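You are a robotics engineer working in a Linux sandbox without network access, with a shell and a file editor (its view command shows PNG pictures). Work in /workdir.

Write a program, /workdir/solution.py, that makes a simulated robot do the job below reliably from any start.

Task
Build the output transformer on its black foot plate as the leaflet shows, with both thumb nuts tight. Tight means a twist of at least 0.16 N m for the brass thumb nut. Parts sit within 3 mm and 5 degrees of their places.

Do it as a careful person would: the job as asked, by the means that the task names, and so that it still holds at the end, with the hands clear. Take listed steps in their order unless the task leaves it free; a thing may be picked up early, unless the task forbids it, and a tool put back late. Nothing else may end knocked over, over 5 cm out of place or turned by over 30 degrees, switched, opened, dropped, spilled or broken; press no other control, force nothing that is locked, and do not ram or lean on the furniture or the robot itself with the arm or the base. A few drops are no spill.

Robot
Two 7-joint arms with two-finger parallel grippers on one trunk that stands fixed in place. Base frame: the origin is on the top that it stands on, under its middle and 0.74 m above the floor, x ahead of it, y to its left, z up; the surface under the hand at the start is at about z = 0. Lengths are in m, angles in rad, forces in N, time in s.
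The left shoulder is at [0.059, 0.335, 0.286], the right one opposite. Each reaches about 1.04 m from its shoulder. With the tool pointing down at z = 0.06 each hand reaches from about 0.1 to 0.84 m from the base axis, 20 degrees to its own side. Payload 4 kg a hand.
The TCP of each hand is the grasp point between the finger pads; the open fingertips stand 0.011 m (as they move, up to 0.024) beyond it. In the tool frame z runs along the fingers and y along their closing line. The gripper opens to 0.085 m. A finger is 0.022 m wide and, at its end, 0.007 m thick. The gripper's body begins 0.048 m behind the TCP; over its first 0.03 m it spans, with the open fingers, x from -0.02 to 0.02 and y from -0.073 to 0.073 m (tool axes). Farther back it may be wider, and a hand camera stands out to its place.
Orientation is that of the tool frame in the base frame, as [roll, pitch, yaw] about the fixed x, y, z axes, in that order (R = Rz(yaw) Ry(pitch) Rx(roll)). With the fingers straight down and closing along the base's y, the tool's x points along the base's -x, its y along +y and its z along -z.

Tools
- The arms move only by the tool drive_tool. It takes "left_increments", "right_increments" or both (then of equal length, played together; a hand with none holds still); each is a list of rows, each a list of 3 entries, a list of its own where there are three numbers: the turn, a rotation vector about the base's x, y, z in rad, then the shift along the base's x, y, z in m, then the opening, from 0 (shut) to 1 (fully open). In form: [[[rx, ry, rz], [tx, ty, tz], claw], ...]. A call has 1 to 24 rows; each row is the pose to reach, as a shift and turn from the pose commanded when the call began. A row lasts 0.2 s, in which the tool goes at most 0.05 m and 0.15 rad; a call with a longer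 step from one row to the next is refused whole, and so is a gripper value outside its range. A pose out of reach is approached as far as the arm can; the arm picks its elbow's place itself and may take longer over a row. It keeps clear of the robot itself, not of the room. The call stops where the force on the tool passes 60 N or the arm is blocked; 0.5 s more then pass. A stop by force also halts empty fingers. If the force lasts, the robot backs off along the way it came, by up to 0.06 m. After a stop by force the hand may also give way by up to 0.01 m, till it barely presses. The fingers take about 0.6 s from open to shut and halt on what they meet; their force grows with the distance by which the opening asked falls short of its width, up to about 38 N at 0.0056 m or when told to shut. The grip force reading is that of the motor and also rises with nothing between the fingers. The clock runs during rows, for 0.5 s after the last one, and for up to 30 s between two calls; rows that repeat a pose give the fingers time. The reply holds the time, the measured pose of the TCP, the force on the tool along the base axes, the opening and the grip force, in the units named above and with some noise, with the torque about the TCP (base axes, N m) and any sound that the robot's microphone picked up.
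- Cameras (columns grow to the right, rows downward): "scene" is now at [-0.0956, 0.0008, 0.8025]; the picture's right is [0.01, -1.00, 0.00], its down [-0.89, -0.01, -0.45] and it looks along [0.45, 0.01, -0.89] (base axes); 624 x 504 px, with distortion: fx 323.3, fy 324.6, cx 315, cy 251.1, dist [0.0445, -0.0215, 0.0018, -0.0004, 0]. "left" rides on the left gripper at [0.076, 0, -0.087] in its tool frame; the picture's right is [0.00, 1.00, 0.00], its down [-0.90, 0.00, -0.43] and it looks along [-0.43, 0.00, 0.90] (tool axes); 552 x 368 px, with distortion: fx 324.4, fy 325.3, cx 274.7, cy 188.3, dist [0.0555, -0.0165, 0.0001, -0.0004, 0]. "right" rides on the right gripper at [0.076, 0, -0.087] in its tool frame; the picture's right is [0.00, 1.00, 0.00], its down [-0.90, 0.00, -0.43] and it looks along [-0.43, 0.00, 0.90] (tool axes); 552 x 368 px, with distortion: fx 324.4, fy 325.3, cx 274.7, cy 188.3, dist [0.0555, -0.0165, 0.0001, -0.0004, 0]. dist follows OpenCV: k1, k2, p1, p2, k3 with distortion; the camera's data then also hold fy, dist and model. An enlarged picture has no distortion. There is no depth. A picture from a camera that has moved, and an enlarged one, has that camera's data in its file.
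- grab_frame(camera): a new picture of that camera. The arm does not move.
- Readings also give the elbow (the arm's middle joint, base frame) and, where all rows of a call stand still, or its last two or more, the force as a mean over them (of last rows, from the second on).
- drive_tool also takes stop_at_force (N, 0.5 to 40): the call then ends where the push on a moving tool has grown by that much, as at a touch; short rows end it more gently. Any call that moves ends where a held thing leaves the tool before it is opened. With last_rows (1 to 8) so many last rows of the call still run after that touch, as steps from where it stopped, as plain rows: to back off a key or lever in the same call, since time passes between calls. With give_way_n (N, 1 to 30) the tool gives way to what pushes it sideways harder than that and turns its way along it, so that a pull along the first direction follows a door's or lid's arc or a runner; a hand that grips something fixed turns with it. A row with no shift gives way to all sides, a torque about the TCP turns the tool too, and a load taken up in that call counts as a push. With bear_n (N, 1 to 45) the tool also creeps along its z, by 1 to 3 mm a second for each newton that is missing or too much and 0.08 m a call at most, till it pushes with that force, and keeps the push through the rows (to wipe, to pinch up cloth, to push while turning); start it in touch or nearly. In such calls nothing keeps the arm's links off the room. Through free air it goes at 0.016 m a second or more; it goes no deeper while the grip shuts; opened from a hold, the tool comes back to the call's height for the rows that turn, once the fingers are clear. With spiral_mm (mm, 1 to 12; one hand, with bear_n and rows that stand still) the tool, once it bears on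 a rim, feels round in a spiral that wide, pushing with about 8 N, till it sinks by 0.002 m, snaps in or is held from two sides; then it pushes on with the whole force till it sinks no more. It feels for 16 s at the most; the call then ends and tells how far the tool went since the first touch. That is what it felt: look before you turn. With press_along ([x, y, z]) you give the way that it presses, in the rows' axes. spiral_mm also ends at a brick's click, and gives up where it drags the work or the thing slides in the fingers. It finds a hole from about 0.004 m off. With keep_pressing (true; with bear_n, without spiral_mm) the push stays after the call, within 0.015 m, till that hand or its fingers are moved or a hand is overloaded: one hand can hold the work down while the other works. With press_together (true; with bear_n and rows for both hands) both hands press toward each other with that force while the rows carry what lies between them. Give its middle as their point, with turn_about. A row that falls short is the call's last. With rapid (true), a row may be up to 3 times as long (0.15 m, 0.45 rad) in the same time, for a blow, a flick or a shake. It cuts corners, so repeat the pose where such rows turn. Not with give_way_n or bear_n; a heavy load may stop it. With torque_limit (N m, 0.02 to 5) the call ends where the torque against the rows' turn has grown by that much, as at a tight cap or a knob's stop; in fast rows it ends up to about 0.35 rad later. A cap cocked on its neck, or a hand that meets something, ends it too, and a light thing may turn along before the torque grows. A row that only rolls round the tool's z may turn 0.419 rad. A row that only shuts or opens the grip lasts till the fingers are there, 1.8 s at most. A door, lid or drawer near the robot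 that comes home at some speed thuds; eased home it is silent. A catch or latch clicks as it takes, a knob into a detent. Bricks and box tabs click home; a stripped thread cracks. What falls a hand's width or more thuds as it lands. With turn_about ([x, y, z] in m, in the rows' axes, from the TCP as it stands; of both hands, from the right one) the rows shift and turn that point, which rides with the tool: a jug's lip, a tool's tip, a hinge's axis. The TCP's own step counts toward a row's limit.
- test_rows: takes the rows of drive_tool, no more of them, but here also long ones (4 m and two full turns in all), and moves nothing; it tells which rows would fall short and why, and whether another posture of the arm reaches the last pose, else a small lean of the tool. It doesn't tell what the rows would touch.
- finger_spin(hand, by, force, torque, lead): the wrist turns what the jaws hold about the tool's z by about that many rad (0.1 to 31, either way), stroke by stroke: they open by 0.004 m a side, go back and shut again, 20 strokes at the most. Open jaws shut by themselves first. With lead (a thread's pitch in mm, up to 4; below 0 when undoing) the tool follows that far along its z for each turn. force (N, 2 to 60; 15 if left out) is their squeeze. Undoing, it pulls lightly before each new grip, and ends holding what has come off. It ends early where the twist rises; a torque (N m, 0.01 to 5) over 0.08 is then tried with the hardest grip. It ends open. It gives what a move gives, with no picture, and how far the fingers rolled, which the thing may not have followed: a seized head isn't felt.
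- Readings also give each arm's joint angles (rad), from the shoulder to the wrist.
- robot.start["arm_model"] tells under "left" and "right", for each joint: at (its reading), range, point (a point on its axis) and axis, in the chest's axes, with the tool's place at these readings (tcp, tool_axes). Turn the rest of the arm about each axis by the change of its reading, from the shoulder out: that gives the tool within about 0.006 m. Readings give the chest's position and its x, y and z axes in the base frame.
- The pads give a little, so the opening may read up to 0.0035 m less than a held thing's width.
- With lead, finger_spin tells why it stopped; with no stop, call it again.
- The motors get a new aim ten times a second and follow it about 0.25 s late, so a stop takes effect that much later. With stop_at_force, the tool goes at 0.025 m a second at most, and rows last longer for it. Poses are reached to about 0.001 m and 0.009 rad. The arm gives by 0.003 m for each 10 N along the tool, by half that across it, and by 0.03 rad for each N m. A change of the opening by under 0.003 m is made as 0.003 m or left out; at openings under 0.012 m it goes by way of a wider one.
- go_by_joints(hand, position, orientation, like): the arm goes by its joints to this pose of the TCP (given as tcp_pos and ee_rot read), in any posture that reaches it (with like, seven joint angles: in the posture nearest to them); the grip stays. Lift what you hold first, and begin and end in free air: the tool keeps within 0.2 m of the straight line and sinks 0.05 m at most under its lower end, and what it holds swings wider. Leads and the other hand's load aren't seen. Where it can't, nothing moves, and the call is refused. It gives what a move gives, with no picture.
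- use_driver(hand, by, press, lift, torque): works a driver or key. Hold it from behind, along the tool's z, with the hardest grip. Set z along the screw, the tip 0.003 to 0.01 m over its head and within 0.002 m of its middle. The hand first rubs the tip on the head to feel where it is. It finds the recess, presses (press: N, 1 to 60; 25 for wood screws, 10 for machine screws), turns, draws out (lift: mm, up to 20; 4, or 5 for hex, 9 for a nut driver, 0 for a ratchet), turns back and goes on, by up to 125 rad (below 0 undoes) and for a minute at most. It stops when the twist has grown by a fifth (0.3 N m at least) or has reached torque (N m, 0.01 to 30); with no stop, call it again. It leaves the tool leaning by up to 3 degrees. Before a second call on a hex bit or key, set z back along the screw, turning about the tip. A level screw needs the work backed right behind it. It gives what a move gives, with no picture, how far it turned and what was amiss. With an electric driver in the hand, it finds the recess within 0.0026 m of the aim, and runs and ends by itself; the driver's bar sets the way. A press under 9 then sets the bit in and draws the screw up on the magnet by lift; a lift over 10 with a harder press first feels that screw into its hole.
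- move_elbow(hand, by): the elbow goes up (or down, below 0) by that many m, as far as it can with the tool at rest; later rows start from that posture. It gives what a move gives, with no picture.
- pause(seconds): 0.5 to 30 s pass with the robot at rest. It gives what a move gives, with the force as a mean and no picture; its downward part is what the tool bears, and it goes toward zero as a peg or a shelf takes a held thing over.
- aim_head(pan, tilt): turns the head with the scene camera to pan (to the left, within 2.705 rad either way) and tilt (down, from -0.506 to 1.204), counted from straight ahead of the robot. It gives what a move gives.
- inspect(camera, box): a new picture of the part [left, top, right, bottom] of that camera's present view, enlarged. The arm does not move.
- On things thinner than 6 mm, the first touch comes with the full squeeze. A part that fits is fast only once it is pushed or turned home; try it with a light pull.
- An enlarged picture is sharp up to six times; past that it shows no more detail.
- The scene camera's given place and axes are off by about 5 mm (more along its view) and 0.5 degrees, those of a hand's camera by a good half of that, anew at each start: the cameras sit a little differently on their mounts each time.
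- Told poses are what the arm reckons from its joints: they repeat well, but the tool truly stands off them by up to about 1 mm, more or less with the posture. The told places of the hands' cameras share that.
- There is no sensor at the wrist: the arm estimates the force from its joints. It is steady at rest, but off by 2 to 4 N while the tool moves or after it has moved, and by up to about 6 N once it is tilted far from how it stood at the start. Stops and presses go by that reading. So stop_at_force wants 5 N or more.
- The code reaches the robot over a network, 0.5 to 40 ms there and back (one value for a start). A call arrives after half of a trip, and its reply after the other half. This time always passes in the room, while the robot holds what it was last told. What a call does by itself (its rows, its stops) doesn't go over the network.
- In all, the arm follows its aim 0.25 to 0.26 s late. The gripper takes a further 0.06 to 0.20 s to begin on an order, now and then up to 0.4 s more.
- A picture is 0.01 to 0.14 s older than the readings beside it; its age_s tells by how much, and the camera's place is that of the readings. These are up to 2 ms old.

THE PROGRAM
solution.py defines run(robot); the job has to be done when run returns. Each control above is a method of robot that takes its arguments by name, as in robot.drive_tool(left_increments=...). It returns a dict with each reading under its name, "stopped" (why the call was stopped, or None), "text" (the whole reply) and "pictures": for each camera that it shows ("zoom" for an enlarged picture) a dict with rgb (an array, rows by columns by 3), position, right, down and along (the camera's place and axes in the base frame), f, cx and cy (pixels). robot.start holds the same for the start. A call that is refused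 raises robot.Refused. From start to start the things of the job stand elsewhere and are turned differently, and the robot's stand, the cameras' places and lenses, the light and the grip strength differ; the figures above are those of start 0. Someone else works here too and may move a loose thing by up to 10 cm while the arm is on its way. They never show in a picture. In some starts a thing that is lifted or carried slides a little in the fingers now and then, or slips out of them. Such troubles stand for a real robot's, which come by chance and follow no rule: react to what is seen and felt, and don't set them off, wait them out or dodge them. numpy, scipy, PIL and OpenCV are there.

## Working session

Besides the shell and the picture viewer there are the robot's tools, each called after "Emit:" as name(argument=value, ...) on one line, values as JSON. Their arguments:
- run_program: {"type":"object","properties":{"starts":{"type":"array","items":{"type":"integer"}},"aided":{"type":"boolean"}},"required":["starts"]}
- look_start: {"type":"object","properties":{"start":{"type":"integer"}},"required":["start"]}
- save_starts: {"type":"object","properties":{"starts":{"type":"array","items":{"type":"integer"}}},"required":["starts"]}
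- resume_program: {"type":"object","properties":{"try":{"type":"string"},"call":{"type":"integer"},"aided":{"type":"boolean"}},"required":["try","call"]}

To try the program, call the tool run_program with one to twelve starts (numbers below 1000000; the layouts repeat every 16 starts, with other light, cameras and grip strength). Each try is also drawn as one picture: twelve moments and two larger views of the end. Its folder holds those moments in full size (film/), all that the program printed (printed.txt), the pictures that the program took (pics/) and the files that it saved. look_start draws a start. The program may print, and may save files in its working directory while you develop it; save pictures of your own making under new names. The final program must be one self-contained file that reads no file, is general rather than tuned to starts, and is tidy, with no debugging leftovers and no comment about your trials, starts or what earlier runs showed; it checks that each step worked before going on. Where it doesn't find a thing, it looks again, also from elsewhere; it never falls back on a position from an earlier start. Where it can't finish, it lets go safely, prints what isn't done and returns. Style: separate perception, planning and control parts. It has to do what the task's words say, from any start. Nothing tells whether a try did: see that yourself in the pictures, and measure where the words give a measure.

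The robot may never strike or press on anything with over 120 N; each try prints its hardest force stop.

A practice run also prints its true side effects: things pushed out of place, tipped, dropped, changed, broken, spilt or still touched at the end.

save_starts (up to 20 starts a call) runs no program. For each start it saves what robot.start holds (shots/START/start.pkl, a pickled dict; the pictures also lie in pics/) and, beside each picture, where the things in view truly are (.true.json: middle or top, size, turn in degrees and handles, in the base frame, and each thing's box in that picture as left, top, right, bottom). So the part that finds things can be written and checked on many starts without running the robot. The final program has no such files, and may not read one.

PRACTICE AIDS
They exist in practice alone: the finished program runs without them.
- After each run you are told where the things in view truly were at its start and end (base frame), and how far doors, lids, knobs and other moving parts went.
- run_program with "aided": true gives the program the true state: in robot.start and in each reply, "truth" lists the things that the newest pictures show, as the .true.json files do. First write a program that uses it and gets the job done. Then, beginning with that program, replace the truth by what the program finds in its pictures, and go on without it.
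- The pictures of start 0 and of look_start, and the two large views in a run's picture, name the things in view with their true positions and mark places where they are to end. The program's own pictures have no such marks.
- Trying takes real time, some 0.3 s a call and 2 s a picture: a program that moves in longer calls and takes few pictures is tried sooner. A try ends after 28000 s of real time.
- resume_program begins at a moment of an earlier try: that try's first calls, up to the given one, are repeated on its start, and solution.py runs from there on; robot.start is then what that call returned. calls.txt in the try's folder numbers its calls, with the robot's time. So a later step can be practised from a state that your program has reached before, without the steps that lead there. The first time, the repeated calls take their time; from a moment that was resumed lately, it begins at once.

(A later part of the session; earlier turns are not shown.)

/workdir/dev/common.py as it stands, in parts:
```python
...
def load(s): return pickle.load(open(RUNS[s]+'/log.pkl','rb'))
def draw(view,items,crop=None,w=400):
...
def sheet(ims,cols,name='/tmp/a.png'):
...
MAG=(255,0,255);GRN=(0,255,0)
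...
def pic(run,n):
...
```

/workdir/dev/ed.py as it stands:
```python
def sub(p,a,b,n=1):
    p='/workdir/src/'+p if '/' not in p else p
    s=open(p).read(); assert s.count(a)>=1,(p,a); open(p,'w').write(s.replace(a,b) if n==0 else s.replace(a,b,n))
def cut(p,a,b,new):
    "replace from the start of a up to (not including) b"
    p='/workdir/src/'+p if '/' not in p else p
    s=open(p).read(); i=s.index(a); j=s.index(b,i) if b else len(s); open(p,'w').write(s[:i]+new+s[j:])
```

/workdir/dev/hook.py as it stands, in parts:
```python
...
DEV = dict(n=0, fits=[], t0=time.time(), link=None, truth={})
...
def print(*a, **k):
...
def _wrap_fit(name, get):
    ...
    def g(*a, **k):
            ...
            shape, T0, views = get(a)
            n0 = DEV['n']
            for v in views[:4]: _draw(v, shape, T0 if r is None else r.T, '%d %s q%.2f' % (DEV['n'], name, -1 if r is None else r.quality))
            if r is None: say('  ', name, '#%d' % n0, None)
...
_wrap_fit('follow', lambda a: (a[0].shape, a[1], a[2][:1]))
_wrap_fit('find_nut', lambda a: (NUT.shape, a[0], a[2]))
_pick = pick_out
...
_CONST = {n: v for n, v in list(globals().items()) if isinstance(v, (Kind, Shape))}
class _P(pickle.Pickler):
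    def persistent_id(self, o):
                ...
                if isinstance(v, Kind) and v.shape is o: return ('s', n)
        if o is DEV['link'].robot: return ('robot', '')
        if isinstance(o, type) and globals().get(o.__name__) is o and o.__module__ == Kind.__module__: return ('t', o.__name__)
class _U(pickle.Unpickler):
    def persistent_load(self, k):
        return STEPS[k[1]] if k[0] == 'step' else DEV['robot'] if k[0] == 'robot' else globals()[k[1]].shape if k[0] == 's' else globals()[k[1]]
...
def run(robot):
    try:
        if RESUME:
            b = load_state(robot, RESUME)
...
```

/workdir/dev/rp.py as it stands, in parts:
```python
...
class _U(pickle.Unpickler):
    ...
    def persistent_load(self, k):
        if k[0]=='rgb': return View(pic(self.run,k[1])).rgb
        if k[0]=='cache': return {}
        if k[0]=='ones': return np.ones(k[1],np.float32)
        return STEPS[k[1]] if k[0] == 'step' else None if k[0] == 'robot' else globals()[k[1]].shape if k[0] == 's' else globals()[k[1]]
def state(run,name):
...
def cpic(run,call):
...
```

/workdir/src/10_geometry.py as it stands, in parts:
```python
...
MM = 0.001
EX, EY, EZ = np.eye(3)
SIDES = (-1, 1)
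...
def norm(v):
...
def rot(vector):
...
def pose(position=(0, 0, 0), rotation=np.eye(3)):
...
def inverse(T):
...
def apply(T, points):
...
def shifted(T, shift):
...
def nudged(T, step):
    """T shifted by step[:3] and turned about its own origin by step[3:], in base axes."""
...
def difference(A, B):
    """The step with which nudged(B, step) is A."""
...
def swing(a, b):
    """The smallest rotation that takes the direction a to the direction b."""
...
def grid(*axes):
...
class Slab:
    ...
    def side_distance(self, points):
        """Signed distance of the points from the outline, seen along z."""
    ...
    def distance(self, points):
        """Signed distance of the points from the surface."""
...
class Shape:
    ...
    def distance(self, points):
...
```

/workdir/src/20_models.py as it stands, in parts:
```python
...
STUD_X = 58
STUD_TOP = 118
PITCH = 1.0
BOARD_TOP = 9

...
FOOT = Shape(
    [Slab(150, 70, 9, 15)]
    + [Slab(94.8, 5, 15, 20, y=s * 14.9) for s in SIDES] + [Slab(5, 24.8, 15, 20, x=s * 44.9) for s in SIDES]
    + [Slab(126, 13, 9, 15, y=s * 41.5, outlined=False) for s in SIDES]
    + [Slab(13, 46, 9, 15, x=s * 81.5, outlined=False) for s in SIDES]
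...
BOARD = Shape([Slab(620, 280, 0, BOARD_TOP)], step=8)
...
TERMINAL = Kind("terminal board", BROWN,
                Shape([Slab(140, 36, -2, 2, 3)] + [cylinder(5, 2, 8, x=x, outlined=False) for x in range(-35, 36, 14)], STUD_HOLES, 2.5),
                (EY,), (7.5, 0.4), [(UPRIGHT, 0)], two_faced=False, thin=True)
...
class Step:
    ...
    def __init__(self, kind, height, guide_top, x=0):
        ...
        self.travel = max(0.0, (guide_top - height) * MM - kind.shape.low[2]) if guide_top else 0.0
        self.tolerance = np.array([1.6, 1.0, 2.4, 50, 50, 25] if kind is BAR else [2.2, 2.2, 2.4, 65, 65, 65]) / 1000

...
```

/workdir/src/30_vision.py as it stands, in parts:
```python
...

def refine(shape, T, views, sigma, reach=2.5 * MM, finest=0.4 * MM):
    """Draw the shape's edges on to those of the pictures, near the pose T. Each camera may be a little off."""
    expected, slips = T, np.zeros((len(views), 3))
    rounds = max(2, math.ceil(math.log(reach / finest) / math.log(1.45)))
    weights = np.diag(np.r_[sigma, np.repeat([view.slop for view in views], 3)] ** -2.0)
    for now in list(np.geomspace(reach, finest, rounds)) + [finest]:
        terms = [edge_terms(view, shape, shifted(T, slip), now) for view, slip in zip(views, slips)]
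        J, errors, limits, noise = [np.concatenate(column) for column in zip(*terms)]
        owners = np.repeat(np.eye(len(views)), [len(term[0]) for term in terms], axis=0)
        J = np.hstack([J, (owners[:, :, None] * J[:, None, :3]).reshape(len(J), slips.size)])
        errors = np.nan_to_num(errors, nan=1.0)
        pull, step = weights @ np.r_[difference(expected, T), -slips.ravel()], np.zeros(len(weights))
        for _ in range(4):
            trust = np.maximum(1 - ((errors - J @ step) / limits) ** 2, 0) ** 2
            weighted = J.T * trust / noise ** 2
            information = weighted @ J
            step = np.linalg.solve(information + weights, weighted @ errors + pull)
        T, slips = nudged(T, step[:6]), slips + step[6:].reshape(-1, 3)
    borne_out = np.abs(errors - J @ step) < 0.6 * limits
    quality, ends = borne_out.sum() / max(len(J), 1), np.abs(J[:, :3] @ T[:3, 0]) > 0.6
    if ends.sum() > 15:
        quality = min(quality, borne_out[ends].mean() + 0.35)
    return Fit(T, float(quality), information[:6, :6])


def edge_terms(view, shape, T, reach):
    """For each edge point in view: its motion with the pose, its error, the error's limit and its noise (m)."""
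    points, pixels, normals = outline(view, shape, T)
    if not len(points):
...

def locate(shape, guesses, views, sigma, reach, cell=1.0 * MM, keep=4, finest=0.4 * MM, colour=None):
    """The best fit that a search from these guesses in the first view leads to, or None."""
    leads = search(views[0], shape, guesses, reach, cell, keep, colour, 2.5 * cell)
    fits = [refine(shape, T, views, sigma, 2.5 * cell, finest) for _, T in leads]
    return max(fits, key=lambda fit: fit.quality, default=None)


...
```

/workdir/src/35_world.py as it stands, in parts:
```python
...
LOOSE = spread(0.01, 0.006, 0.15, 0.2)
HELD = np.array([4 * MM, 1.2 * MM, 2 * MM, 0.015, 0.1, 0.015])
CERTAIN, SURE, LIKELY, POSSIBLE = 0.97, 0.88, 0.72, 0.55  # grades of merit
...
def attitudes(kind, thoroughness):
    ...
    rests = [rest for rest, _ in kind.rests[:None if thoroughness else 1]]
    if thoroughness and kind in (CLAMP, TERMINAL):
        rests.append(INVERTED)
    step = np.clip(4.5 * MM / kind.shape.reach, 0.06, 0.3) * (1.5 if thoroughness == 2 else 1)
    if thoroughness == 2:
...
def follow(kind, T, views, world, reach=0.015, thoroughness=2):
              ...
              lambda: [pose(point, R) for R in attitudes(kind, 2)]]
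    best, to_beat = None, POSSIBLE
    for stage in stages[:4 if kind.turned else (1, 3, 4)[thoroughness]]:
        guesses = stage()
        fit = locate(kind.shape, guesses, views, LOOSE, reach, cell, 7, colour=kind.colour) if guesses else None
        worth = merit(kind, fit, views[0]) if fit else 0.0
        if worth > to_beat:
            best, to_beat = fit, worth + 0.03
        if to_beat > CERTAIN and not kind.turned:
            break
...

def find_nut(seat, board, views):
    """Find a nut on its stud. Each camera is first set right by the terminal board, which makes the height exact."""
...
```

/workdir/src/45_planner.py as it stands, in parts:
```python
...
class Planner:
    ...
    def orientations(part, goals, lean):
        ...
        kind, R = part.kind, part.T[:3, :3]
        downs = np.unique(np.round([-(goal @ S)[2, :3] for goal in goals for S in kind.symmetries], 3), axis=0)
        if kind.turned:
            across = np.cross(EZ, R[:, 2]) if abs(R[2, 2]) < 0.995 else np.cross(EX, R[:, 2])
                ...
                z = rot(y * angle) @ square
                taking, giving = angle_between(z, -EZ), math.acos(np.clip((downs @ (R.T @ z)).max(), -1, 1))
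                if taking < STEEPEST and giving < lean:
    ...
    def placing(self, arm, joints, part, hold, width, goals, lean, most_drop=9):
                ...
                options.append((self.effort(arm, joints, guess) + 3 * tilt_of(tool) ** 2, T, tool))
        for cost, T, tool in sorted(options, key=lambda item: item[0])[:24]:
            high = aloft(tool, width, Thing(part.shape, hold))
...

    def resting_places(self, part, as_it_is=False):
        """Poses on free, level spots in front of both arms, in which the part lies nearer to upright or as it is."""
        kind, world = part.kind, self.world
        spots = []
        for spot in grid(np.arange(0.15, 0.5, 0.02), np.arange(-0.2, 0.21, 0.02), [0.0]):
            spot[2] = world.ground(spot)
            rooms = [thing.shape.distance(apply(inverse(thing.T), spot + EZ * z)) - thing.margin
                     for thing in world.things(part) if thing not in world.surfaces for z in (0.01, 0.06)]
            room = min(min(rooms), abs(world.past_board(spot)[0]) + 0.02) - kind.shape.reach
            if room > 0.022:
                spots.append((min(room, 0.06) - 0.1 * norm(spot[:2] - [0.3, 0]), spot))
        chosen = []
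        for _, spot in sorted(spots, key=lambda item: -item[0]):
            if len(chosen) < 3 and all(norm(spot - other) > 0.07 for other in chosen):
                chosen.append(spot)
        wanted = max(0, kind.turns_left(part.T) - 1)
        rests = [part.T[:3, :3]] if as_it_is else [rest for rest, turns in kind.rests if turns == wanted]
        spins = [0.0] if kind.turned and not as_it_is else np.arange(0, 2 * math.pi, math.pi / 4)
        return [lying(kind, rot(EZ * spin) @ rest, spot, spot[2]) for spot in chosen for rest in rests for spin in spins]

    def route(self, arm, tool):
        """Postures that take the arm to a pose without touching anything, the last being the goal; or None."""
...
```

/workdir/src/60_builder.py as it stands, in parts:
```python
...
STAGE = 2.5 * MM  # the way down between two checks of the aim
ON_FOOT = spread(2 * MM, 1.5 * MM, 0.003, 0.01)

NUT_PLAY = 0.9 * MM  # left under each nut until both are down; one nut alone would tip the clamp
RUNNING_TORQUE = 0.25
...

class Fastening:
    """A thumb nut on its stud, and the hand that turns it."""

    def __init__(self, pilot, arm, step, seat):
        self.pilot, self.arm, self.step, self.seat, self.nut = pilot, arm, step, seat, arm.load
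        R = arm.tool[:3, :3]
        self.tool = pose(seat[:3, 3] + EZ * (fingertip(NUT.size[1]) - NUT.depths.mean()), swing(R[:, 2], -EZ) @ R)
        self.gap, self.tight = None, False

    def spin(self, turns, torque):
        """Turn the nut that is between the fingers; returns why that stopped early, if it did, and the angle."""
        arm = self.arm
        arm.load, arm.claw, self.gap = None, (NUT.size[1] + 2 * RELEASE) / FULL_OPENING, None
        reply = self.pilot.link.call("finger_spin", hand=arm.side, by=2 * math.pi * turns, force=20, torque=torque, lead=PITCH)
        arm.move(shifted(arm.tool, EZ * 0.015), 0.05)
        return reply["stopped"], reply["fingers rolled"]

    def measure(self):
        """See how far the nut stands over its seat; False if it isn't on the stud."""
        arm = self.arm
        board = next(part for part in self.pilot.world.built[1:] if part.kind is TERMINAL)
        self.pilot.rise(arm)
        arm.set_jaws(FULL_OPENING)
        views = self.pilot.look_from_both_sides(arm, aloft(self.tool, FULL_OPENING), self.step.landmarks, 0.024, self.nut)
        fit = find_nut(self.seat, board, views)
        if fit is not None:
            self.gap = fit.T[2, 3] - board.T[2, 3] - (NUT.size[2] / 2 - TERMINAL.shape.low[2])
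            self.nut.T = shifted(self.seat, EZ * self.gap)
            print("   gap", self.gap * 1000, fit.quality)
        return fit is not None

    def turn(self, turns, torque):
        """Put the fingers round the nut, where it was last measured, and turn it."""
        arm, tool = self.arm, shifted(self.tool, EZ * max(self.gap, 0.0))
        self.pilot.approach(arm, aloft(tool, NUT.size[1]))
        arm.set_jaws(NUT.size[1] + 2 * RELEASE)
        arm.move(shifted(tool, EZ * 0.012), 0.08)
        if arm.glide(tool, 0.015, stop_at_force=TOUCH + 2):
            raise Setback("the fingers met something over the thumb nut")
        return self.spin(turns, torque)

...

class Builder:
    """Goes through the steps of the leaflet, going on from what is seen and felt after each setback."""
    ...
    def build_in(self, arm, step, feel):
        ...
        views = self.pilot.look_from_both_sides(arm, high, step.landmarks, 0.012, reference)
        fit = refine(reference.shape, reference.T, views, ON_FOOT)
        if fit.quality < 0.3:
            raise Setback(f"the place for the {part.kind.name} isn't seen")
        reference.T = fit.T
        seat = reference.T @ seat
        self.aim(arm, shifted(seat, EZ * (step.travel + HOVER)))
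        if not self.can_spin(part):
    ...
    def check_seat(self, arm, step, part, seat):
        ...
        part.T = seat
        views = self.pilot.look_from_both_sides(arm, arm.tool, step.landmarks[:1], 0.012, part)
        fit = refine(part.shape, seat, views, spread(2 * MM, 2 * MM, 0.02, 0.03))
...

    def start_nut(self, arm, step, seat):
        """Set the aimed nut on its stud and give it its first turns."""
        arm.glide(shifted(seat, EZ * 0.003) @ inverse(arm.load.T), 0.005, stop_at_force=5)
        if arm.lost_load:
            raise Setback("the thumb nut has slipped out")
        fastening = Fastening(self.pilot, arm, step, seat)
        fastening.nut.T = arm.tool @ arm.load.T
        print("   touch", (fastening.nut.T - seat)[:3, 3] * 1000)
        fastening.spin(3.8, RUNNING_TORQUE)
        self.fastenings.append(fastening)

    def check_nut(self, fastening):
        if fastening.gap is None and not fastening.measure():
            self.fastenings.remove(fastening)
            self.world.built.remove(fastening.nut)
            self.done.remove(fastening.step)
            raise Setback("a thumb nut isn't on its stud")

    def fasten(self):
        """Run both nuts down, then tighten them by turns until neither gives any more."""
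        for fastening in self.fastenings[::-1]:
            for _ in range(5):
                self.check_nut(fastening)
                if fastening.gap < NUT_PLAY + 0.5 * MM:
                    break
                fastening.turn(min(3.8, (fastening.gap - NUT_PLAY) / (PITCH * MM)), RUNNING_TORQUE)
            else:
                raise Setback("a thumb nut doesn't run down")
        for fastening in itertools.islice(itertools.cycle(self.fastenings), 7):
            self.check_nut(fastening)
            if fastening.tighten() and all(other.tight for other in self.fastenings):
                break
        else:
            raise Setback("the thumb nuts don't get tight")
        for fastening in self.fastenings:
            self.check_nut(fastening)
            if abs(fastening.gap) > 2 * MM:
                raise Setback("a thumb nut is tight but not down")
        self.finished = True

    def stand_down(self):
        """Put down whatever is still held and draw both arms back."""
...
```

View /tmp/a.png

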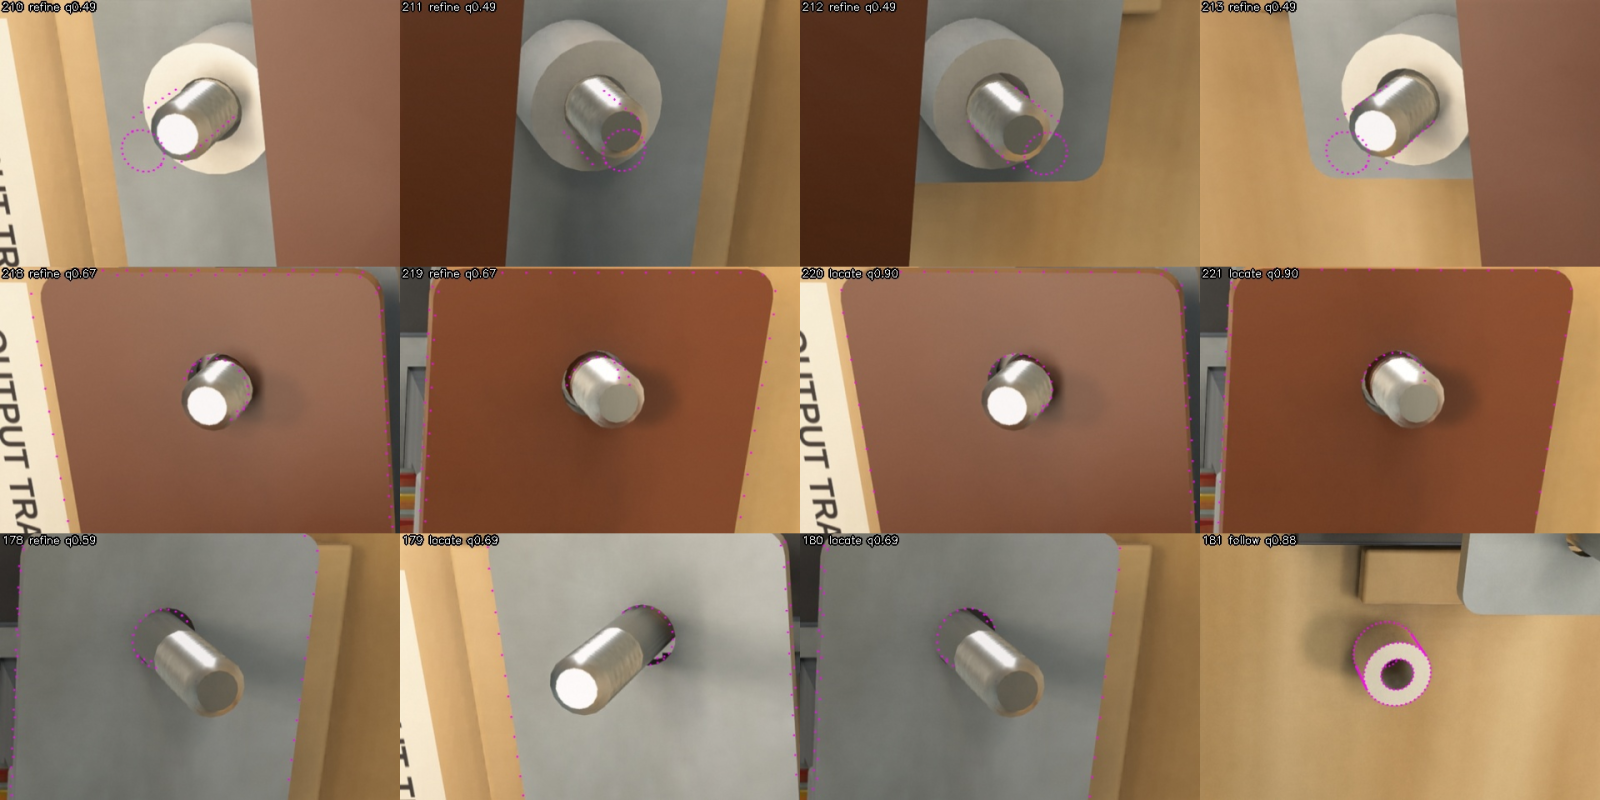

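```bash
cd /workdir && cat > /tmp/e.py <<'E'
exec(open('/workdir/dev/ed.py').read())
# refine: judged at its final pose, limited turns
cut('30_vision.py','def refine(','def edge_terms','''def refine(shape, T, views, sigma, reach=2.5 * MM, finest=0.4 * MM):
    """Draw the shape's edges on to those of the pictures, near the pose T. Each camera may be a little off."""
    expected, slips = T, np.zeros((len(views), 3))
    rounds = max(2, math.ceil(math.log(reach / finest) / math.log(1.45)))
    weights = np.diag(np.r_[sigma, np.repeat([view.slop for view in views], 3)] ** -2.0)
    step = np.zeros(len(weights))
    for now in [*np.geomspace(reach, finest, rounds), finest, finest]:
        step *= 0.15 / max(0.15, norm(step[3:6]))
        T, slips = nudged(T, step[:6]), slips + step[6:].reshape(-1, 3)
        terms = [edge_terms(view, shape, shifted(T, slip), now) for view, slip in zip(views, slips)]
        J, errors, limits, noise = [np.concatenate(column) for column in zip(*terms)]
        owners = np.repeat(np.eye(len(views)), [len(term[0]) for term in terms], axis=0)
        J = np.hstack([J, (owners[:, :, None] * J[:, None, :3]).reshape(len(J), slips.size)])
        errors = np.nan_to_num(errors, nan=1.0)
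        pull, step = weights @ np.r_[difference(expected, T), -slips.ravel()], np.zeros(len(weights))
        for _ in range(4):
            trust = np.maximum(1 - ((errors - J @ step) / limits) ** 2, 0) ** 2
            weighted = J.T * trust / noise ** 2
            information = weighted @ J
            step = np.linalg.solve(information + weights, weighted @ errors + pull)
    borne_out = np.abs(errors) < 0.6 * limits
    quality, ends = borne_out.sum() / max(len(J), 1), np.abs(J[:, :3] @ T[:3, 0]) > 0.6
    if ends.sum() > 15:
        quality = min(quality, borne_out[ends].mean() + 0.35)
    return Fit(T, float(quality), information[:6, :6])


''')
sub('30_vision.py','''def locate(shape, guesses, views, sigma, reach, cell=1.0 * MM, keep=4, finest=0.4 * MM, colour=None):
    """The best fit that a search from these guesses in the first view leads to, or None."""
    leads = search(views[0], shape, guesses, reach, cell, keep, colour, 2.5 * cell)
    fits = [refine(shape, T, views, sigma, 2.5 * cell, finest) for _, T in leads]
    return max(fits, key=lambda fit: fit.quality, default=None)
''','''def candidates(shape, guesses, views, sigma, reach, cell=1.0 * MM, keep=4, finest=0.4 * MM, colour=None):
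    """The fits that a search from these guesses in the first view leads to."""
    leads = search(views[0], shape, guesses, reach, cell, keep, colour, 2.5 * cell) if guesses else []
    return [refine(shape, T, views, sigma, 2.5 * cell, finest) for _, T in leads]


def locate(*arguments, **options):
    """The best of the candidates, or None."""
    return max(candidates(*arguments, **options), key=lambda fit: fit.quality, default=None)
''')
sub('35_world.py','''        guesses = stage()
        fit = locate(kind.shape, guesses, views, LOOSE, reach, cell, 7, colour=kind.colour) if guesses else None
        worth = merit(kind, fit, views[0]) if fit else 0.0
        if worth > to_beat:
            best, to_beat = fit, worth + 0.03
''','''        fit = max(candidates(kind.shape, stage(), views, LOOSE, reach, cell, 7, colour=kind.colour), key=worth, default=None)
        if fit is not None and worth(fit) > to_beat:
            best, to_beat = fit, worth(fit) + 0.03
''')
sub('35_world.py','''    best, to_beat = None, POSSIBLE
''','''
    def worth(fit):
        sunk = world.sunk(apply(fit.T, kind.shape.skin)) / views[0].depth(point)
        return merit(kind, fit, views[0]) - 8 * max(0.0, sunk - 0.02)

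    best, to_beat = None, POSSIBLE
''')
sub('35_world.py','''    if thoroughness and kind in (CLAMP, TERMINAL):
        rests.append(INVERTED)
''','')
cut('35_world.py','def find_nut(',None,'''def find_known(shape, T, views):
    """Find something that is within a millimetre or two of a pose. Little of it may show, so no step is long."""
    shifts = np.vstack([np.zeros(3), *(side * np.diag([1.2, 1.2, 2.0]) * MM for side in SIDES)])
    fits = [refine(shape, shifted(T, shift), views, KNOWN, 1.0 * MM) for shift in shifts]
    return max(fits, key=lambda fit: fit.quality - 30 * norm(fit.T[:3, 3] - T[:3, 3]))
''')
sub('35_world.py','''HELD = np''','''KNOWN = spread(2 * MM, 1.5 * MM, 0.003, 0.01)
HELD = np''')
sub('60_builder.py','''ON_FOOT = spread(2 * MM, 1.5 * MM, 0.003, 0.01)
''','')
sub('60_builder.py','''        fit = refine(reference.shape, reference.T, views, ON_FOOT)
        if fit.quality < 0.3:
            raise Setback(f"the place for the {part.kind.name} isn't seen")
        reference.T = fit.T
        seat = reference.T @ seat
''','''        fit = find_known(reference.shape, reference.T, views)
        if fit.quality < 0.4:
            raise Setback(f"the place for the {part.kind.name} isn't seen")
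        seat = fit.T @ seat
''')
sub('60_builder.py','step.landmarks[:1], 0.012, part)','step.landmarks, 0.012, part)')
sub('20_models.py','np.array([1.6, 1.0, 2.4, 50, 50, 25] if kind is BAR else [2.2, 2.2, 2.4, 65, 65, 65])','np.array([1.6, 1.0, 3, 50, 50, 25] if kind is BAR else [2.4, 2.4, 3, 70, 70, 70])')
# resting places
cut('45_planner.py','    def resting_places','    def route','''    def resting_places(self, part, as_it_is=False):
        """Poses on free, level spots in front of the arms, in which the part lies nearer to upright or as it is."""
        kind, world = part.kind, self.world
        wanted = max(0, kind.turns_left(part.T) - 1)
        rests = [part.T[:3, :3]] if as_it_is else [rest for rest, turns in kind.rests if turns == wanted]
        radius = max(np.linalg.norm(kind.shape.skin @ rest[:2].T, axis=1).max() for rest in rests)
        spots = grid(np.arange(0.12, 0.53, 0.01), np.arange(-0.3, 0.41, 0.01), [0.0])
        beyond = BOARD.solids[0].side_distance(apply(inverse(world.board.T), spots))
        spots[:, 2] = (beyond < 0) * BOARD_TOP * MM
        room = np.min([thing.shape.distance(apply(inverse(thing.T), spots + EZ * z)) - thing.margin
                       for thing in world.things(part) if thing not in world.surfaces for z in (0.01, 0.06)], axis=0) - radius
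        appeal = np.minimum(room, 0.06) - 0.1 * np.linalg.norm(spots[:, :2] - [0.3, 0], axis=1)
        usable = (room > 0.012) & (np.abs(beyond) > radius + 4 * MM)
        chosen = []
        for spot in spots[usable][np.argsort(-appeal[usable])]:
            if len(chosen) < 4 and all(norm(spot - other) > 0.08 for other in chosen):
                chosen.append(spot)
        spins = [0.0] if kind.turned and not as_it_is else np.arange(0, 2 * math.pi, math.pi / 4)
        return [lying(kind, rot(EZ * spin) @ rest, spot, spot[2]) for spot in chosen for rest in rests for spin in spins]

''')
sub('45_planner.py','''        downs = np.unique(np.round([-(goal @ S)[2, :3] for goal in goals for S in kind.symmetries], 3), axis=0)
''','''        downs = np.unique(np.reshape([-(goal @ S)[2, :3] for goal in goals for S in kind.symmetries], (-1, 3)).round(3), axis=0)
''')
sub('45_planner.py','math.acos(np.clip((downs @ (R.T @ z)).max(), -1, 1))','math.acos(min((downs @ (R.T @ z)).max(initial=-1), 1))')
sub('45_planner.py','sorted(options, key=lambda item: item[0])[:24]','sorted(options, key=lambda item: item[0])[:32]')
# nuts by touch
cut('60_builder.py','class Fastening:','class Builder:','''class Fastening:
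    """A thumb nut on its stud, and the hand that turns it. Its gap over the seat is felt with the shut fingers."""

    def __init__(self, pilot, arm, step, seat):
        self.pilot, self.arm, self.step, self.seat, self.nut = pilot, arm, step, seat, arm.load
        self.rotation = swing(arm.tool[:3, 2], -EZ) @ arm.tool[:3, :3]
        self.seated_top, self.gap, self.tight = None, None, False

    def over(self, point, height, opening):
        """The tool's pose with the fingertips at that height over a point."""
        return pose([*point[:2], height + fingertip(opening)], self.rotation)

    def touch_down(self, point, start, lowest):
        """The height at which the shut fingers meet something over a point."""
        arm, above = self.arm, self.over(point, start, 0)
        self.pilot.approach(arm, above)
        if arm.claw:
            arm.set_jaws(0)
        arm.glide(self.over(point, lowest, 0), 0.006, stop_at_force=TOUCH)
        height = arm.tool[2, 3] - fingertip(0)
        arm.move(shifted(arm.tool, EZ * 0.008), 0.05)
        return height

    def measure(self):
        """Feel how far the nut stands over its seat; the pins of the terminal board give the measure."""
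        top = self.seat[2, 3] + NUT.shape.high[2]
        felt = self.touch_down(self.seat[:3, 3], top + 0.006 + (0.008 if self.gap is None else self.gap), top - 0.004)
        if self.seated_top is None:
            pin = apply(self.pilot.world.foot.T @ shifted(self.step.seat, -self.step.seat[0, 3] * EX * 37 / STUD_X), np.zeros(3))
            self.seated_top = self.touch_down(pin, felt + 0.008, top - PIN_UNDER_NUT - 0.005) + PIN_UNDER_NUT
        self.gap = felt - self.seated_top
        self.nut.T = shifted(self.seat, EZ * self.gap)
        print("   gap", round(self.gap * 1000, 2), round((self.seated_top - top) * 1000, 2))

    def spin(self, turns, torque):
        """Turn the nut that is between the fingers; returns why that stopped early, if it did, and the angle."""
        arm = self.arm
        arm.load, arm.claw = None, (NUT.size[1] + 2 * RELEASE) / FULL_OPENING
        reply = self.pilot.link.call("finger_spin", hand=arm.side, by=2 * math.pi * turns, force=20, torque=torque, lead=PITCH)
        arm.move(shifted(arm.tool, EZ * 0.018), 0.05)
        print("   spun", round(turns, 1), reply["stopped"], reply["fingers rolled"])
        self.measure()
        return reply["stopped"], reply["fingers rolled"]

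    def turn(self, turns, torque):
        """Put the fingers round the nut and turn it."""
        arm, width = self.arm, NUT.size[1]
        tool = self.over(self.seat[:3, 3], self.seated_top + self.gap - NUT.shape.high[2] - NUT.depths[0], width)
        self.pilot.approach(arm, shifted(tool, EZ * 0.014))
        arm.set_jaws(width + 2 * RELEASE)
        if arm.glide(tool, 0.02, stop_at_force=TOUCH + 2):
            raise Setback("the fingers met something over the thumb nut")
        return self.spin(turns, torque)

    def tighten(self):
        """Turn the nut till it resists; returns whether it was as good as tight before."""
        stopped, rolled = self.turn(2, TIGHT_TORQUE)
        slip = re.search(r"about ([\\d.]+) N m", stopped or "")
        self.tight = bool(stopped) and (float(slip[1]) > LEAST_SLIP if slip else "torque asked" in stopped)
        return self.tight and rolled < 4


''')
sub('60_builder.py','''NUT_PLAY = 0.9 * MM  # left''','''PIN_UNDER_NUT = 8 * MM  # from the tops of the terminal pins to that of a seated nut
NUT_PLAY = 0.6 * MM  # left''')
cut('60_builder.py','    def start_nut','    def stand_down','''    def start_nut(self, arm, step, seat):
        """Set the aimed nut on its stud and give it its first turns."""
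        arm.glide(shifted(seat, EZ * 0.003) @ inverse(arm.load.T), 0.005, stop_at_force=5)
        if arm.lost_load:
            raise Setback("the thumb nut has slipped out")
        fastening = Fastening(self.pilot, arm, step, seat)
        print("   touch", (arm.tool @ arm.load.T - seat)[:3, 3] * 1000)
        fastening.spin(3.8, RUNNING_TORQUE)
        if fastening.gap < -2.5 * MM:
            raise Setback("the thumb nut hasn't stayed on its stud")
        self.fastenings.append(fastening)

    def check_nut(self, fastening):
        if fastening.gap < -2.5 * MM:
            self.fastenings.remove(fastening)
            self.world.built.remove(fastening.nut)
            self.done.remove(fastening.step)
            raise Setback("a thumb nut has come off its stud")

    def fasten(self):
        """Run both nuts down, then tighten them by turns until neither gives any more."""
        for fastening in self.fastenings[::-1]:
            for _ in range(5):
                if fastening.gap < NUT_PLAY + 0.6 * MM:
                    break
                fastening.turn(min(3.8, (fastening.gap - NUT_PLAY) / (PITCH * MM)), RUNNING_TORQUE)
                self.check_nut(fastening)
            else:
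                raise Setback("a thumb nut doesn't run down")
        for fastening in itertools.islice(itertools.cycle(self.fastenings), 7):
            if fastening.tighten() and all(other.tight for other in self.fastenings):
                break
        else:
            raise Setback("the thumb nuts don't get tight")
        if any(abs(fastening.gap) > 2.5 * MM for fastening in self.fastenings):
            raise Setback("a thumb nut is tight but not down")
        self.finished = True

''')
# hook
sub('dev/hook.py',"_wrap_fit('find_nut', lambda a: (NUT.shape, a[0], a[2]))","_wrap_fit('find_known', lambda a: (a[0], a[1], a[2]))\n_wrap_fit('find_near_seat', lambda a: (a[0].shape, a[1], a[2]))")
sub('dev/hook.py',"            n0 = DEV['n']\n","            n0 = DEV['n']; os.makedirs('args', exist_ok=True)\n            with open('args/%03d.pkl' % n0, 'wb') as fh: _P(fh).dump((name, a, k, r))\n")
sub('dev/hook.py',"        if o is DEV['link'].robot: return ('robot', '')\n","""        if o is DEV['link'].robot: return ('robot', '')
        if isinstance(o, np.ndarray) and o.dtype == np.float32 and o.ndim == 3 and o.shape[2] == 3 and o.shape[0] > 300: return ('png', cv2.imencode('.png', np.clip(o + .5, 0, 255).astype(np.uint8))[1].tobytes())
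        if isinstance(o, np.ndarray) and o.dtype == np.float32 and o.ndim == 2 and o.shape[0] > 300: return ('png', cv2.imencode('.png', o.astype(np.uint8))[1].tobytes())
""")
sub('dev/hook.py',"        return STEPS[k[1]] if","        if k[0] == 'png': return cv2.imdecode(np.frombuffer(k[1], np.uint8), -1).astype(np.float32)\n        return STEPS[k[1]] if")
sub('dev/hook.py',"class _P(","View.__getstate__ = lambda self: {**self.__dict__, 'cache': {}}\nView.__copy__ = lambda self: (lambda v: (v.__dict__.update(self.__dict__), v)[1])(View.__new__(View))\nclass _P(")
sub('dev/rp.py',"        if k[0]=='rgb': return View(pic(self.run,k[1])).rgb\n","        if k[0]=='png': return cv2.imdecode(np.frombuffer(k[1],np.uint8),-1).astype(np.float32)\n")
E
python /tmp/e.py && cat dev/surv.py | head -40; cat dev/par.sh; cat build.sh
```

```text
exec(open('/workdir/dev/sv.py').read())
for s in [int(a) for a in sys.argv[1:]] or RUNS:
    d,B,v,w,tiles=setup(s)
    wins=Patch(B@pose([0,-.075,0]),(.42,.345)).split(9,6); sights=[(x,[]) for x in tiles]
    for win in wins:
        i=np.argmin([np.abs((x.project(win.middle)-x.size/2)/x.size).max() for x in tiles]); sights[i][1].append(win)
    out=[]
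    for th in (0,1):
        t=time.time()
        if w.missing(): pick_out(sights,w,th,(SURE,0.82)[th],[]); out.append('%d in %.0fs'%(sum(w.missing().values()),time.time()-t))
    tp=true_parts(d); print(s,out,end=' ')
    for p in w.loose:
        e=min([(norm(p.T[:3,3]-T[:3,3]),tilt) for k,T,tilt in tp if k is p.kind]+[(9,0)])
        if e[0]>0.003 or abs(math.degrees(math.acos(min(1,abs(p.T[2,2]))))-min(e[1],180-e[1]))>8: print('| OFF',p.kind.name,(p.T[:3,3]*1e3).round(),'%.0fmm'%(e[0]*1e3),'tilt %.0f/%d'%(math.degrees(math.acos(min(1,p.T[2,2]))),e[1]),end=' ')
    for k,T,tilt in tp:
        if not any(p.kind is k and norm(p.T[:3,3]-T[:3,3])<0.015 for p in w.loose): print('| miss',k.name,(T[:3,3]*1e3).round(),tilt,end=' ')
    print()
export OMP_NUM_THREADS=1; (timeout 550 python -u $1 0 1 3 4 6 > /tmp/o1 2>&1 & timeout 550 python -u $1 7 8 10 11 14 > /tmp/o2 2>&1; wait); cat /tmp/o1 /tmp/o2
#!/bin/bash
# build.sh [extra files]: concatenates src/*.py (and extras) into solution.py
cd /workdir; cat src/*.py "$@" > solution.py; python -m py_compile solution.py && wc -l solution.py
```

```bash
cd /workdir && cat > /tmp/e.py <<'E'
exec(open('/workdir/dev/ed.py').read())
sub('60_builder.py','''            pin = apply(self.pilot.world.foot.T @ shifted(self.step.seat, -self.step.seat[0, 3] * EX * 37 / STUD_X), np.zeros(3))
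''','''            pin = apply(self.pilot.world.foot.T, EX * math.copysign(PINS_X[1] * MM, self.step.seat[0, 3]))
''')
sub('20_models.py','for x in range(-35, 36, 14)]','for x in PINS_X]')
sub('20_models.py','STUD_TOP = 118\n','STUD_TOP = 118\nPINS_X = range(-35, 36, 14)\n')
E
python /tmp/e.py; grep inspect runs/018_start0/calls.txt | awk '$2>670 && $2<680' | cut -c1-40
cat > /tmp/t.py <<'E'
exec(open('/workdir/dev/rp.py').read())
ims=[]
for run,st,side,calls in (('018_start2','state_13_',0,(536,538)),('018_start2','state_12_',1,(505,507)),('018_start0','state_11_517',1,None)):
    b=state(run,st); w=b.world; arm=b.pilot.arms[side]; w.foot.T=state(run,'state_0_').world.foot.T
    if calls is None: calls=[int(l.split()[0]) for l in open(f'runs/{run}/calls.txt') if 'inspect' in l and 673.5<float(l.split()[1])<679.2][:4]
    vs=[View(cpic(run,c),arm.correction,w.blockers(w.foot)) for c in calls]
    t=time.time(); f=find_known(FOOT,w.foot.T,vs); print(calls,f.quality,difference(f.T,w.foot.T)*1e3,time.time()-t)
    ims+=[draw(v,[(FOOT,f.T,MAG)]) for v in vs]
sheet(ims,4)
E
python /tmp/t.py; bash dev/par.sh dev/surv.py
```

```text
530 673.0 s inspect
532 674.8 s inspect
534 676.2 s inspect
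536 677.7 s inspect
538 679.1 s inspect
539 679.3 s inspect
(536, 538) 0.7391304347826086 [ 1.09 -1.19  0.25 -0.64 -0.06 -0.15] 0.48552608489990234
(505, 507) 0.8375 [ 0.99 -0.15  1.45 -0.14 -1.19  6.85] 0.4516329765319824
[532, 534, 536, 538] 0.782051282051282 [ 0.44  0.05  1.12 -2.46 -1.78 -4.27] 0.8094837665557861
0 ['2 in 22s', '0 in 16s'] 
1 ['0 in 22s'] 
3 ['1 in 25s', '0 in 14s'] 
4 ['1 in 27s', '1 in 12s'] | miss red coil [150. 484.   6.] 0 
6 ['2 in 24s', '0 in 32s'] 
7 ['1 in 23s', '0 in 27s'] 
8 ['3 in 29s', '2 in 26s'] | miss core bar [463. 329.  11.] 23 | miss red coil [175. 519.  12.] 10 
10 ['0 in 23s'] | OFF thumb nut [ 98. -32.   8.] 2mm tilt 16/0 
11 ['0 in 19s'] | OFF yellow coil [242. 155.  16.] 3mm tilt 0/0 | OFF spacer [234. -16.   7.] 11mm tilt 19/0 
14 ['0 in 23s'] 
```

View /tmp/a.png

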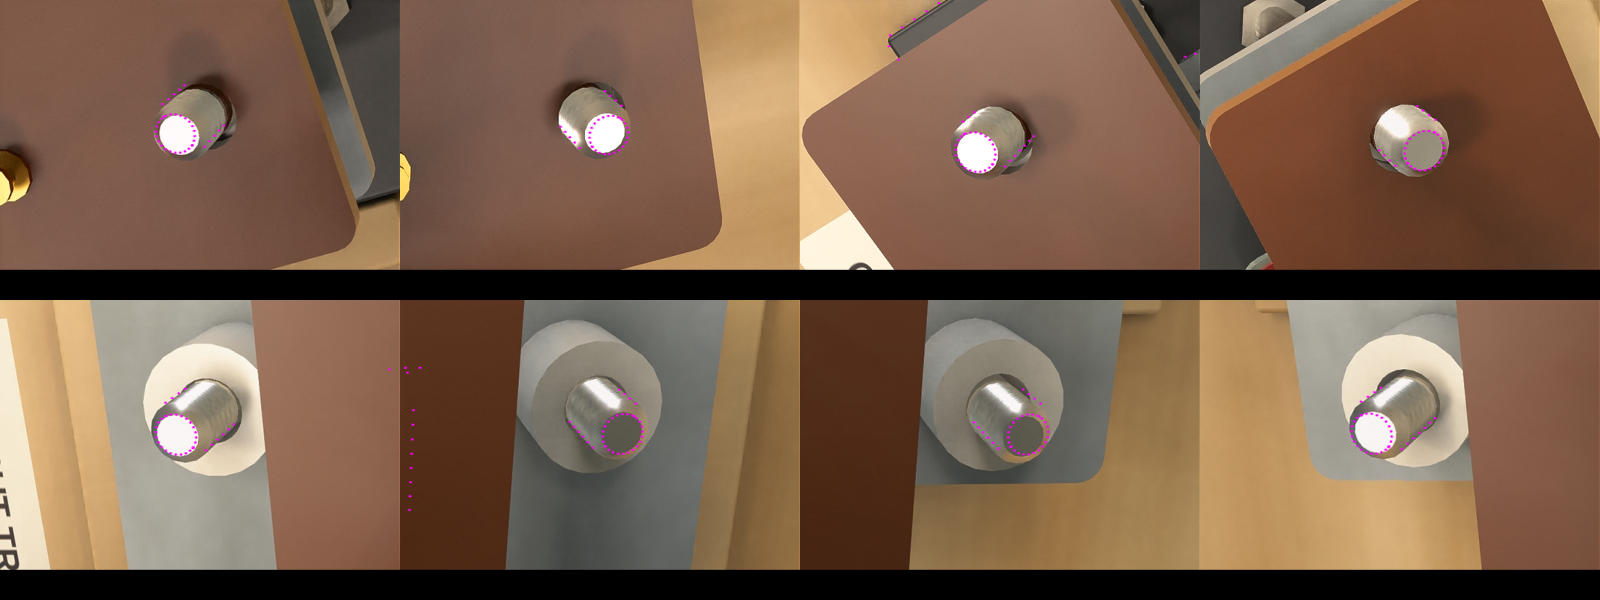

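```bash
cd /workdir && sed -i "s/        if RESUME:/        if RESUME and robot.start['t'] > 0:/" dev/hook.py && echo "RESUME='/workdir/runs/018_start2/state_12_477.pkl'" > dev/res.py && ./build.sh dev/hook.py dev/res.py
```

```text
2220 solution.py
```

Emit:
resume_program(try="018_start2", call=477)

```text
start 2: the program ran to its end; ended at 1136 s after 143 calls; force stops 0; side effects: none; picture: runs/019_start2/film.png
truly, at the start (base frame, m): three-legged core middle [0.353, 0.342, 0.033], turned -46.0 degrees; insulating washer middle [0.275, -0.267, 0.024], turned -90.0 degrees; red coil middle [0.41, 0.205, 0.015], turned 94.0 degrees; insulating washer middle [0.36, -0.267, 0.024], turned -90.0 degrees; yellow coil middle [0.441, 0.336, 0.01], turned 69.0 degrees; insulating washer middle [0.445, -0.267, 0.024], turned -90.0 degrees; red coil middle [0.324, 0.17, 0.015], turned -12.0 degrees; core bar middle [0.21, 0.118, 0.014], turned -1.0 degrees; steel clamp middle [0.435, 0.085, 0.022], turned -90.0 degrees; ceramic spacer middle [0.237, 0.039, 0.017], turned 67.0 degrees; ceramic spacer middle [0.245, -0.119, 0.017], turned -36.0 degrees; brown terminal board middle [0.435, -0.095, 0.028], turned -90.0 degrees; brass thumb nut middle [0.488, 0.103, 0.016], turned -44.0 degrees; brass thumb nut middle [0.327, -0.164, 0.016], turned -105.0 degrees; black foot plate middle [0.3, -0.005, 0.063], turned -90.0 degrees; transformer kit board middle [0.36, -0.005, 0.012], turned -90.0 degrees
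truly, at the end (base frame, m): three-legged core middle [0.3, -0.005, 0.043], turned -91.0 degrees; red coil middle [0.3, -0.005, 0.064], turned 90.0 degrees; yellow coil middle [0.3, -0.005, 0.05], turned 89.0 degrees; red coil middle [0.299, -0.005, 0.037], turned -90.0 degrees; steel clamp middle [0.299, -0.006, 0.084], turned -91.0 degrees; brown terminal board middle [0.3, -0.006, 0.109], turned -91.0 degrees; brass thumb nut middle [0.299, -0.063, 0.115], turned -169.0 degrees; brass thumb nut middle [0.3, 0.053, 0.116], turned -119.0 degrees
sim 1136 s, real 657 s
```

```bash
cd /workdir && grep -vE "follow|plan|in_hand" runs/019_start2/log.txt | cut -c1-200
```

```text
 572.7 STEP 12 thumb nut 477
 588.6      [486] drive_tool r {'stop_at_force': 9} [ 326.7 -162.7   43.7] F [-0.6, 2.0, -0.9] w 0.0355 q3 0.00 
 596.2    find_known #4 q0.76 at [300.08  -4.33   1.99] moved [-0.09  1.09  0.22 -0.78  2.26 10.15] 0.5s
 599.3    aim error [ 0.15  0.05  0.39  3.92 -3.18 -0.21]
 600.1    aim error [ 0.09  0.09  0.39  2.63 -1.06 -0.21]
 600.9    aim error [ 0.04 -0.2  -0.54  0.73  0.42 -0.24]
 603.2      [504] drive_tool r {'stop_at_force': 5} [298.7  53.5 149.5] F [-0.1, 1.1, -0.4] w 0.0233 q3 -0.07 stopped in row 9 (right hand): the force on the tool changed by as much as was asked; the 
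 603.2    touch [-0.29 -0.01  5.83]
 668.0    spun 3.8 None 17.104
 690.0      [511] drive_tool r {'stop_at_force': 7} [299.6  54.2 150.3] F [-0.5, -0.6, 1.2] w 0.0 q3 -0.04 stopped in row 17 (right hand): the force on the tool changed by as much as was asked; the co
 696.0      [514] drive_tool r {'stop_at_force': 7} [300.4  15.5 138.5] F [0.7, 0.0, 3.7] w 0.0 q3 -0.04 
 696.7    gap 3.8 -2.99
 696.7 STEP 13 thumb nut 515
 711.1      [524] drive_tool r {'stop_at_force': 9} [487.5 103.7  43.5] F [-1.1, 0.4, -0.5] w 0.0353 q3 -0.01 
 720.3    find_known #14 q0.70 at [299.15  -4.87   1.82] moved [-1.02  0.55  0.06 -1.56 -0.39  0.85] 0.5s
 723.5    aim error [ 0.08 -0.36  0.09 -2.67  2.33  0.61]
 724.3    aim error [ 0.25  0.45  0.02  8.23 -3.78  0.59]
 725.1    aim error [ 0.06 -0.06  0.21 -1.83 -3.57  0.62]
 727.2      [542] drive_tool r {'stop_at_force': 5} [299.4 -63.3 150.1] F [0.6, 1.5, -0.1] w 0.024 q3 0.02 stopped in row 8 (right hand): the force on the tool changed by as much as was asked; the com
 727.2    touch [-0.16  0.06  5.79]
 792.0    spun 3.8 None 15.708
 809.4      [549] drive_tool r {'stop_at_force': 7} [299.4 -62.5 150.3] F [-1.3, 1.1, -1.2] w 0.0 q3 -0.01 stopped in row 17 (right hand): the force on the tool changed by as much as was asked; the co
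 815.5      [552] drive_tool r {'stop_at_force': 7} [300.1 -27.6 138.5] F [1.1, 1.5, 1.8] w 0.0 q3 -0.02 stopped in row 18 (right hand): the force on the tool changed by as much as was asked; the comm
 816.2    gap 3.8 -2.73
 816.2 STEP 14 fasten 553
 819.6      [556] drive_tool r {'stop_at_force': 9} [299.5 -64.  144. ] F [-0.3, 1.0, -0.1] w 0.0348 q3 -0.02 
 885.8    spun 3.2 None 15.708
 903.6      [565] drive_tool r {'stop_at_force': 7} [299.2 -63.2 147.8] F [-1.0, 1.0, 0.3] w 0.0 q3 -0.03 stopped in row 11 (right hand): the force on the tool changed by as much as was asked; the com
 904.3    gap 1.3 -2.73
 906.9      [568] drive_tool r {'stop_at_force': 9} [299.2 -62.4 141. ] F [0.1, 0.7, -1.6] w 0.0348 q3 -0.03 
 929.1    spun 0.7 None 4.398
 938.3      [576] drive_tool r {'stop_at_force': 7} [299.6 -63.3 147.2] F [-1.3, 1.0, 5.3] w 0.0 q3 0.00 
 939.3    gap 0.7 -2.73
 948.9      [582] drive_tool r {'stop_at_force': 9} [299.5  52.9 144.1] F [0.4, 0.7, -0.7] w 0.0348 q3 -0.04 
1013.4    spun 3.2 None 17.104
1035.5      [591] drive_tool r {'stop_at_force': 7} [300.   54.3 147.4] F [-1.2, 1.7, 4.1] w 0.0 q3 -0.04 
1036.2    gap 0.9 -2.99
1038.5      [594] drive_tool r {'stop_at_force': 9} [299.9  54.1 141.1] F [-0.5, 0.6, 0.6] w 0.0348 q3 -0.04 
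1057.7      [595] finger_spin r  [300.3  53.3 140.4] F [-0.4, 0.7, -0.1] w 0.0367 q3 1.00 it turns too hard, or the strokes slip, at about 0.35 N m
1058.6    spun 2 it turns too hard, or the strokes slip, at about 0.35 N m 3.84
1080.4      [603] drive_tool r {'stop_at_force': 7} [299.1  53.8 147. ] F [0.3, -0.5, 2.8] w 0.0 q3 -0.04 
1081.1    gap 0.5 -2.99
1090.7      [609] drive_tool r {'stop_at_force': 9} [299.4 -62.8 141. ] F [0.3, 1.3, 0.3] w 0.0348 q3 0.01 
1121.6      [610] finger_spin r  [298.3 -62.6 140.7] F [0.2, 0.7, -0.1] w 0.036 q3 0.68 it turns too hard, or the strokes slip, at about 0.38 N m
1122.6    spun 2 it turns too hard, or the strokes slip, at about 0.38 N m 3.56
1131.2      [617] drive_tool r {'stop_at_force': 7} [299.8 -62.4 146.6] F [0.3, -0.2, 5.0] w 0.0 q3 -0.00 
1131.9    gap 0.1 -2.73
1135.7 sim 1136 s, real 657 s
```

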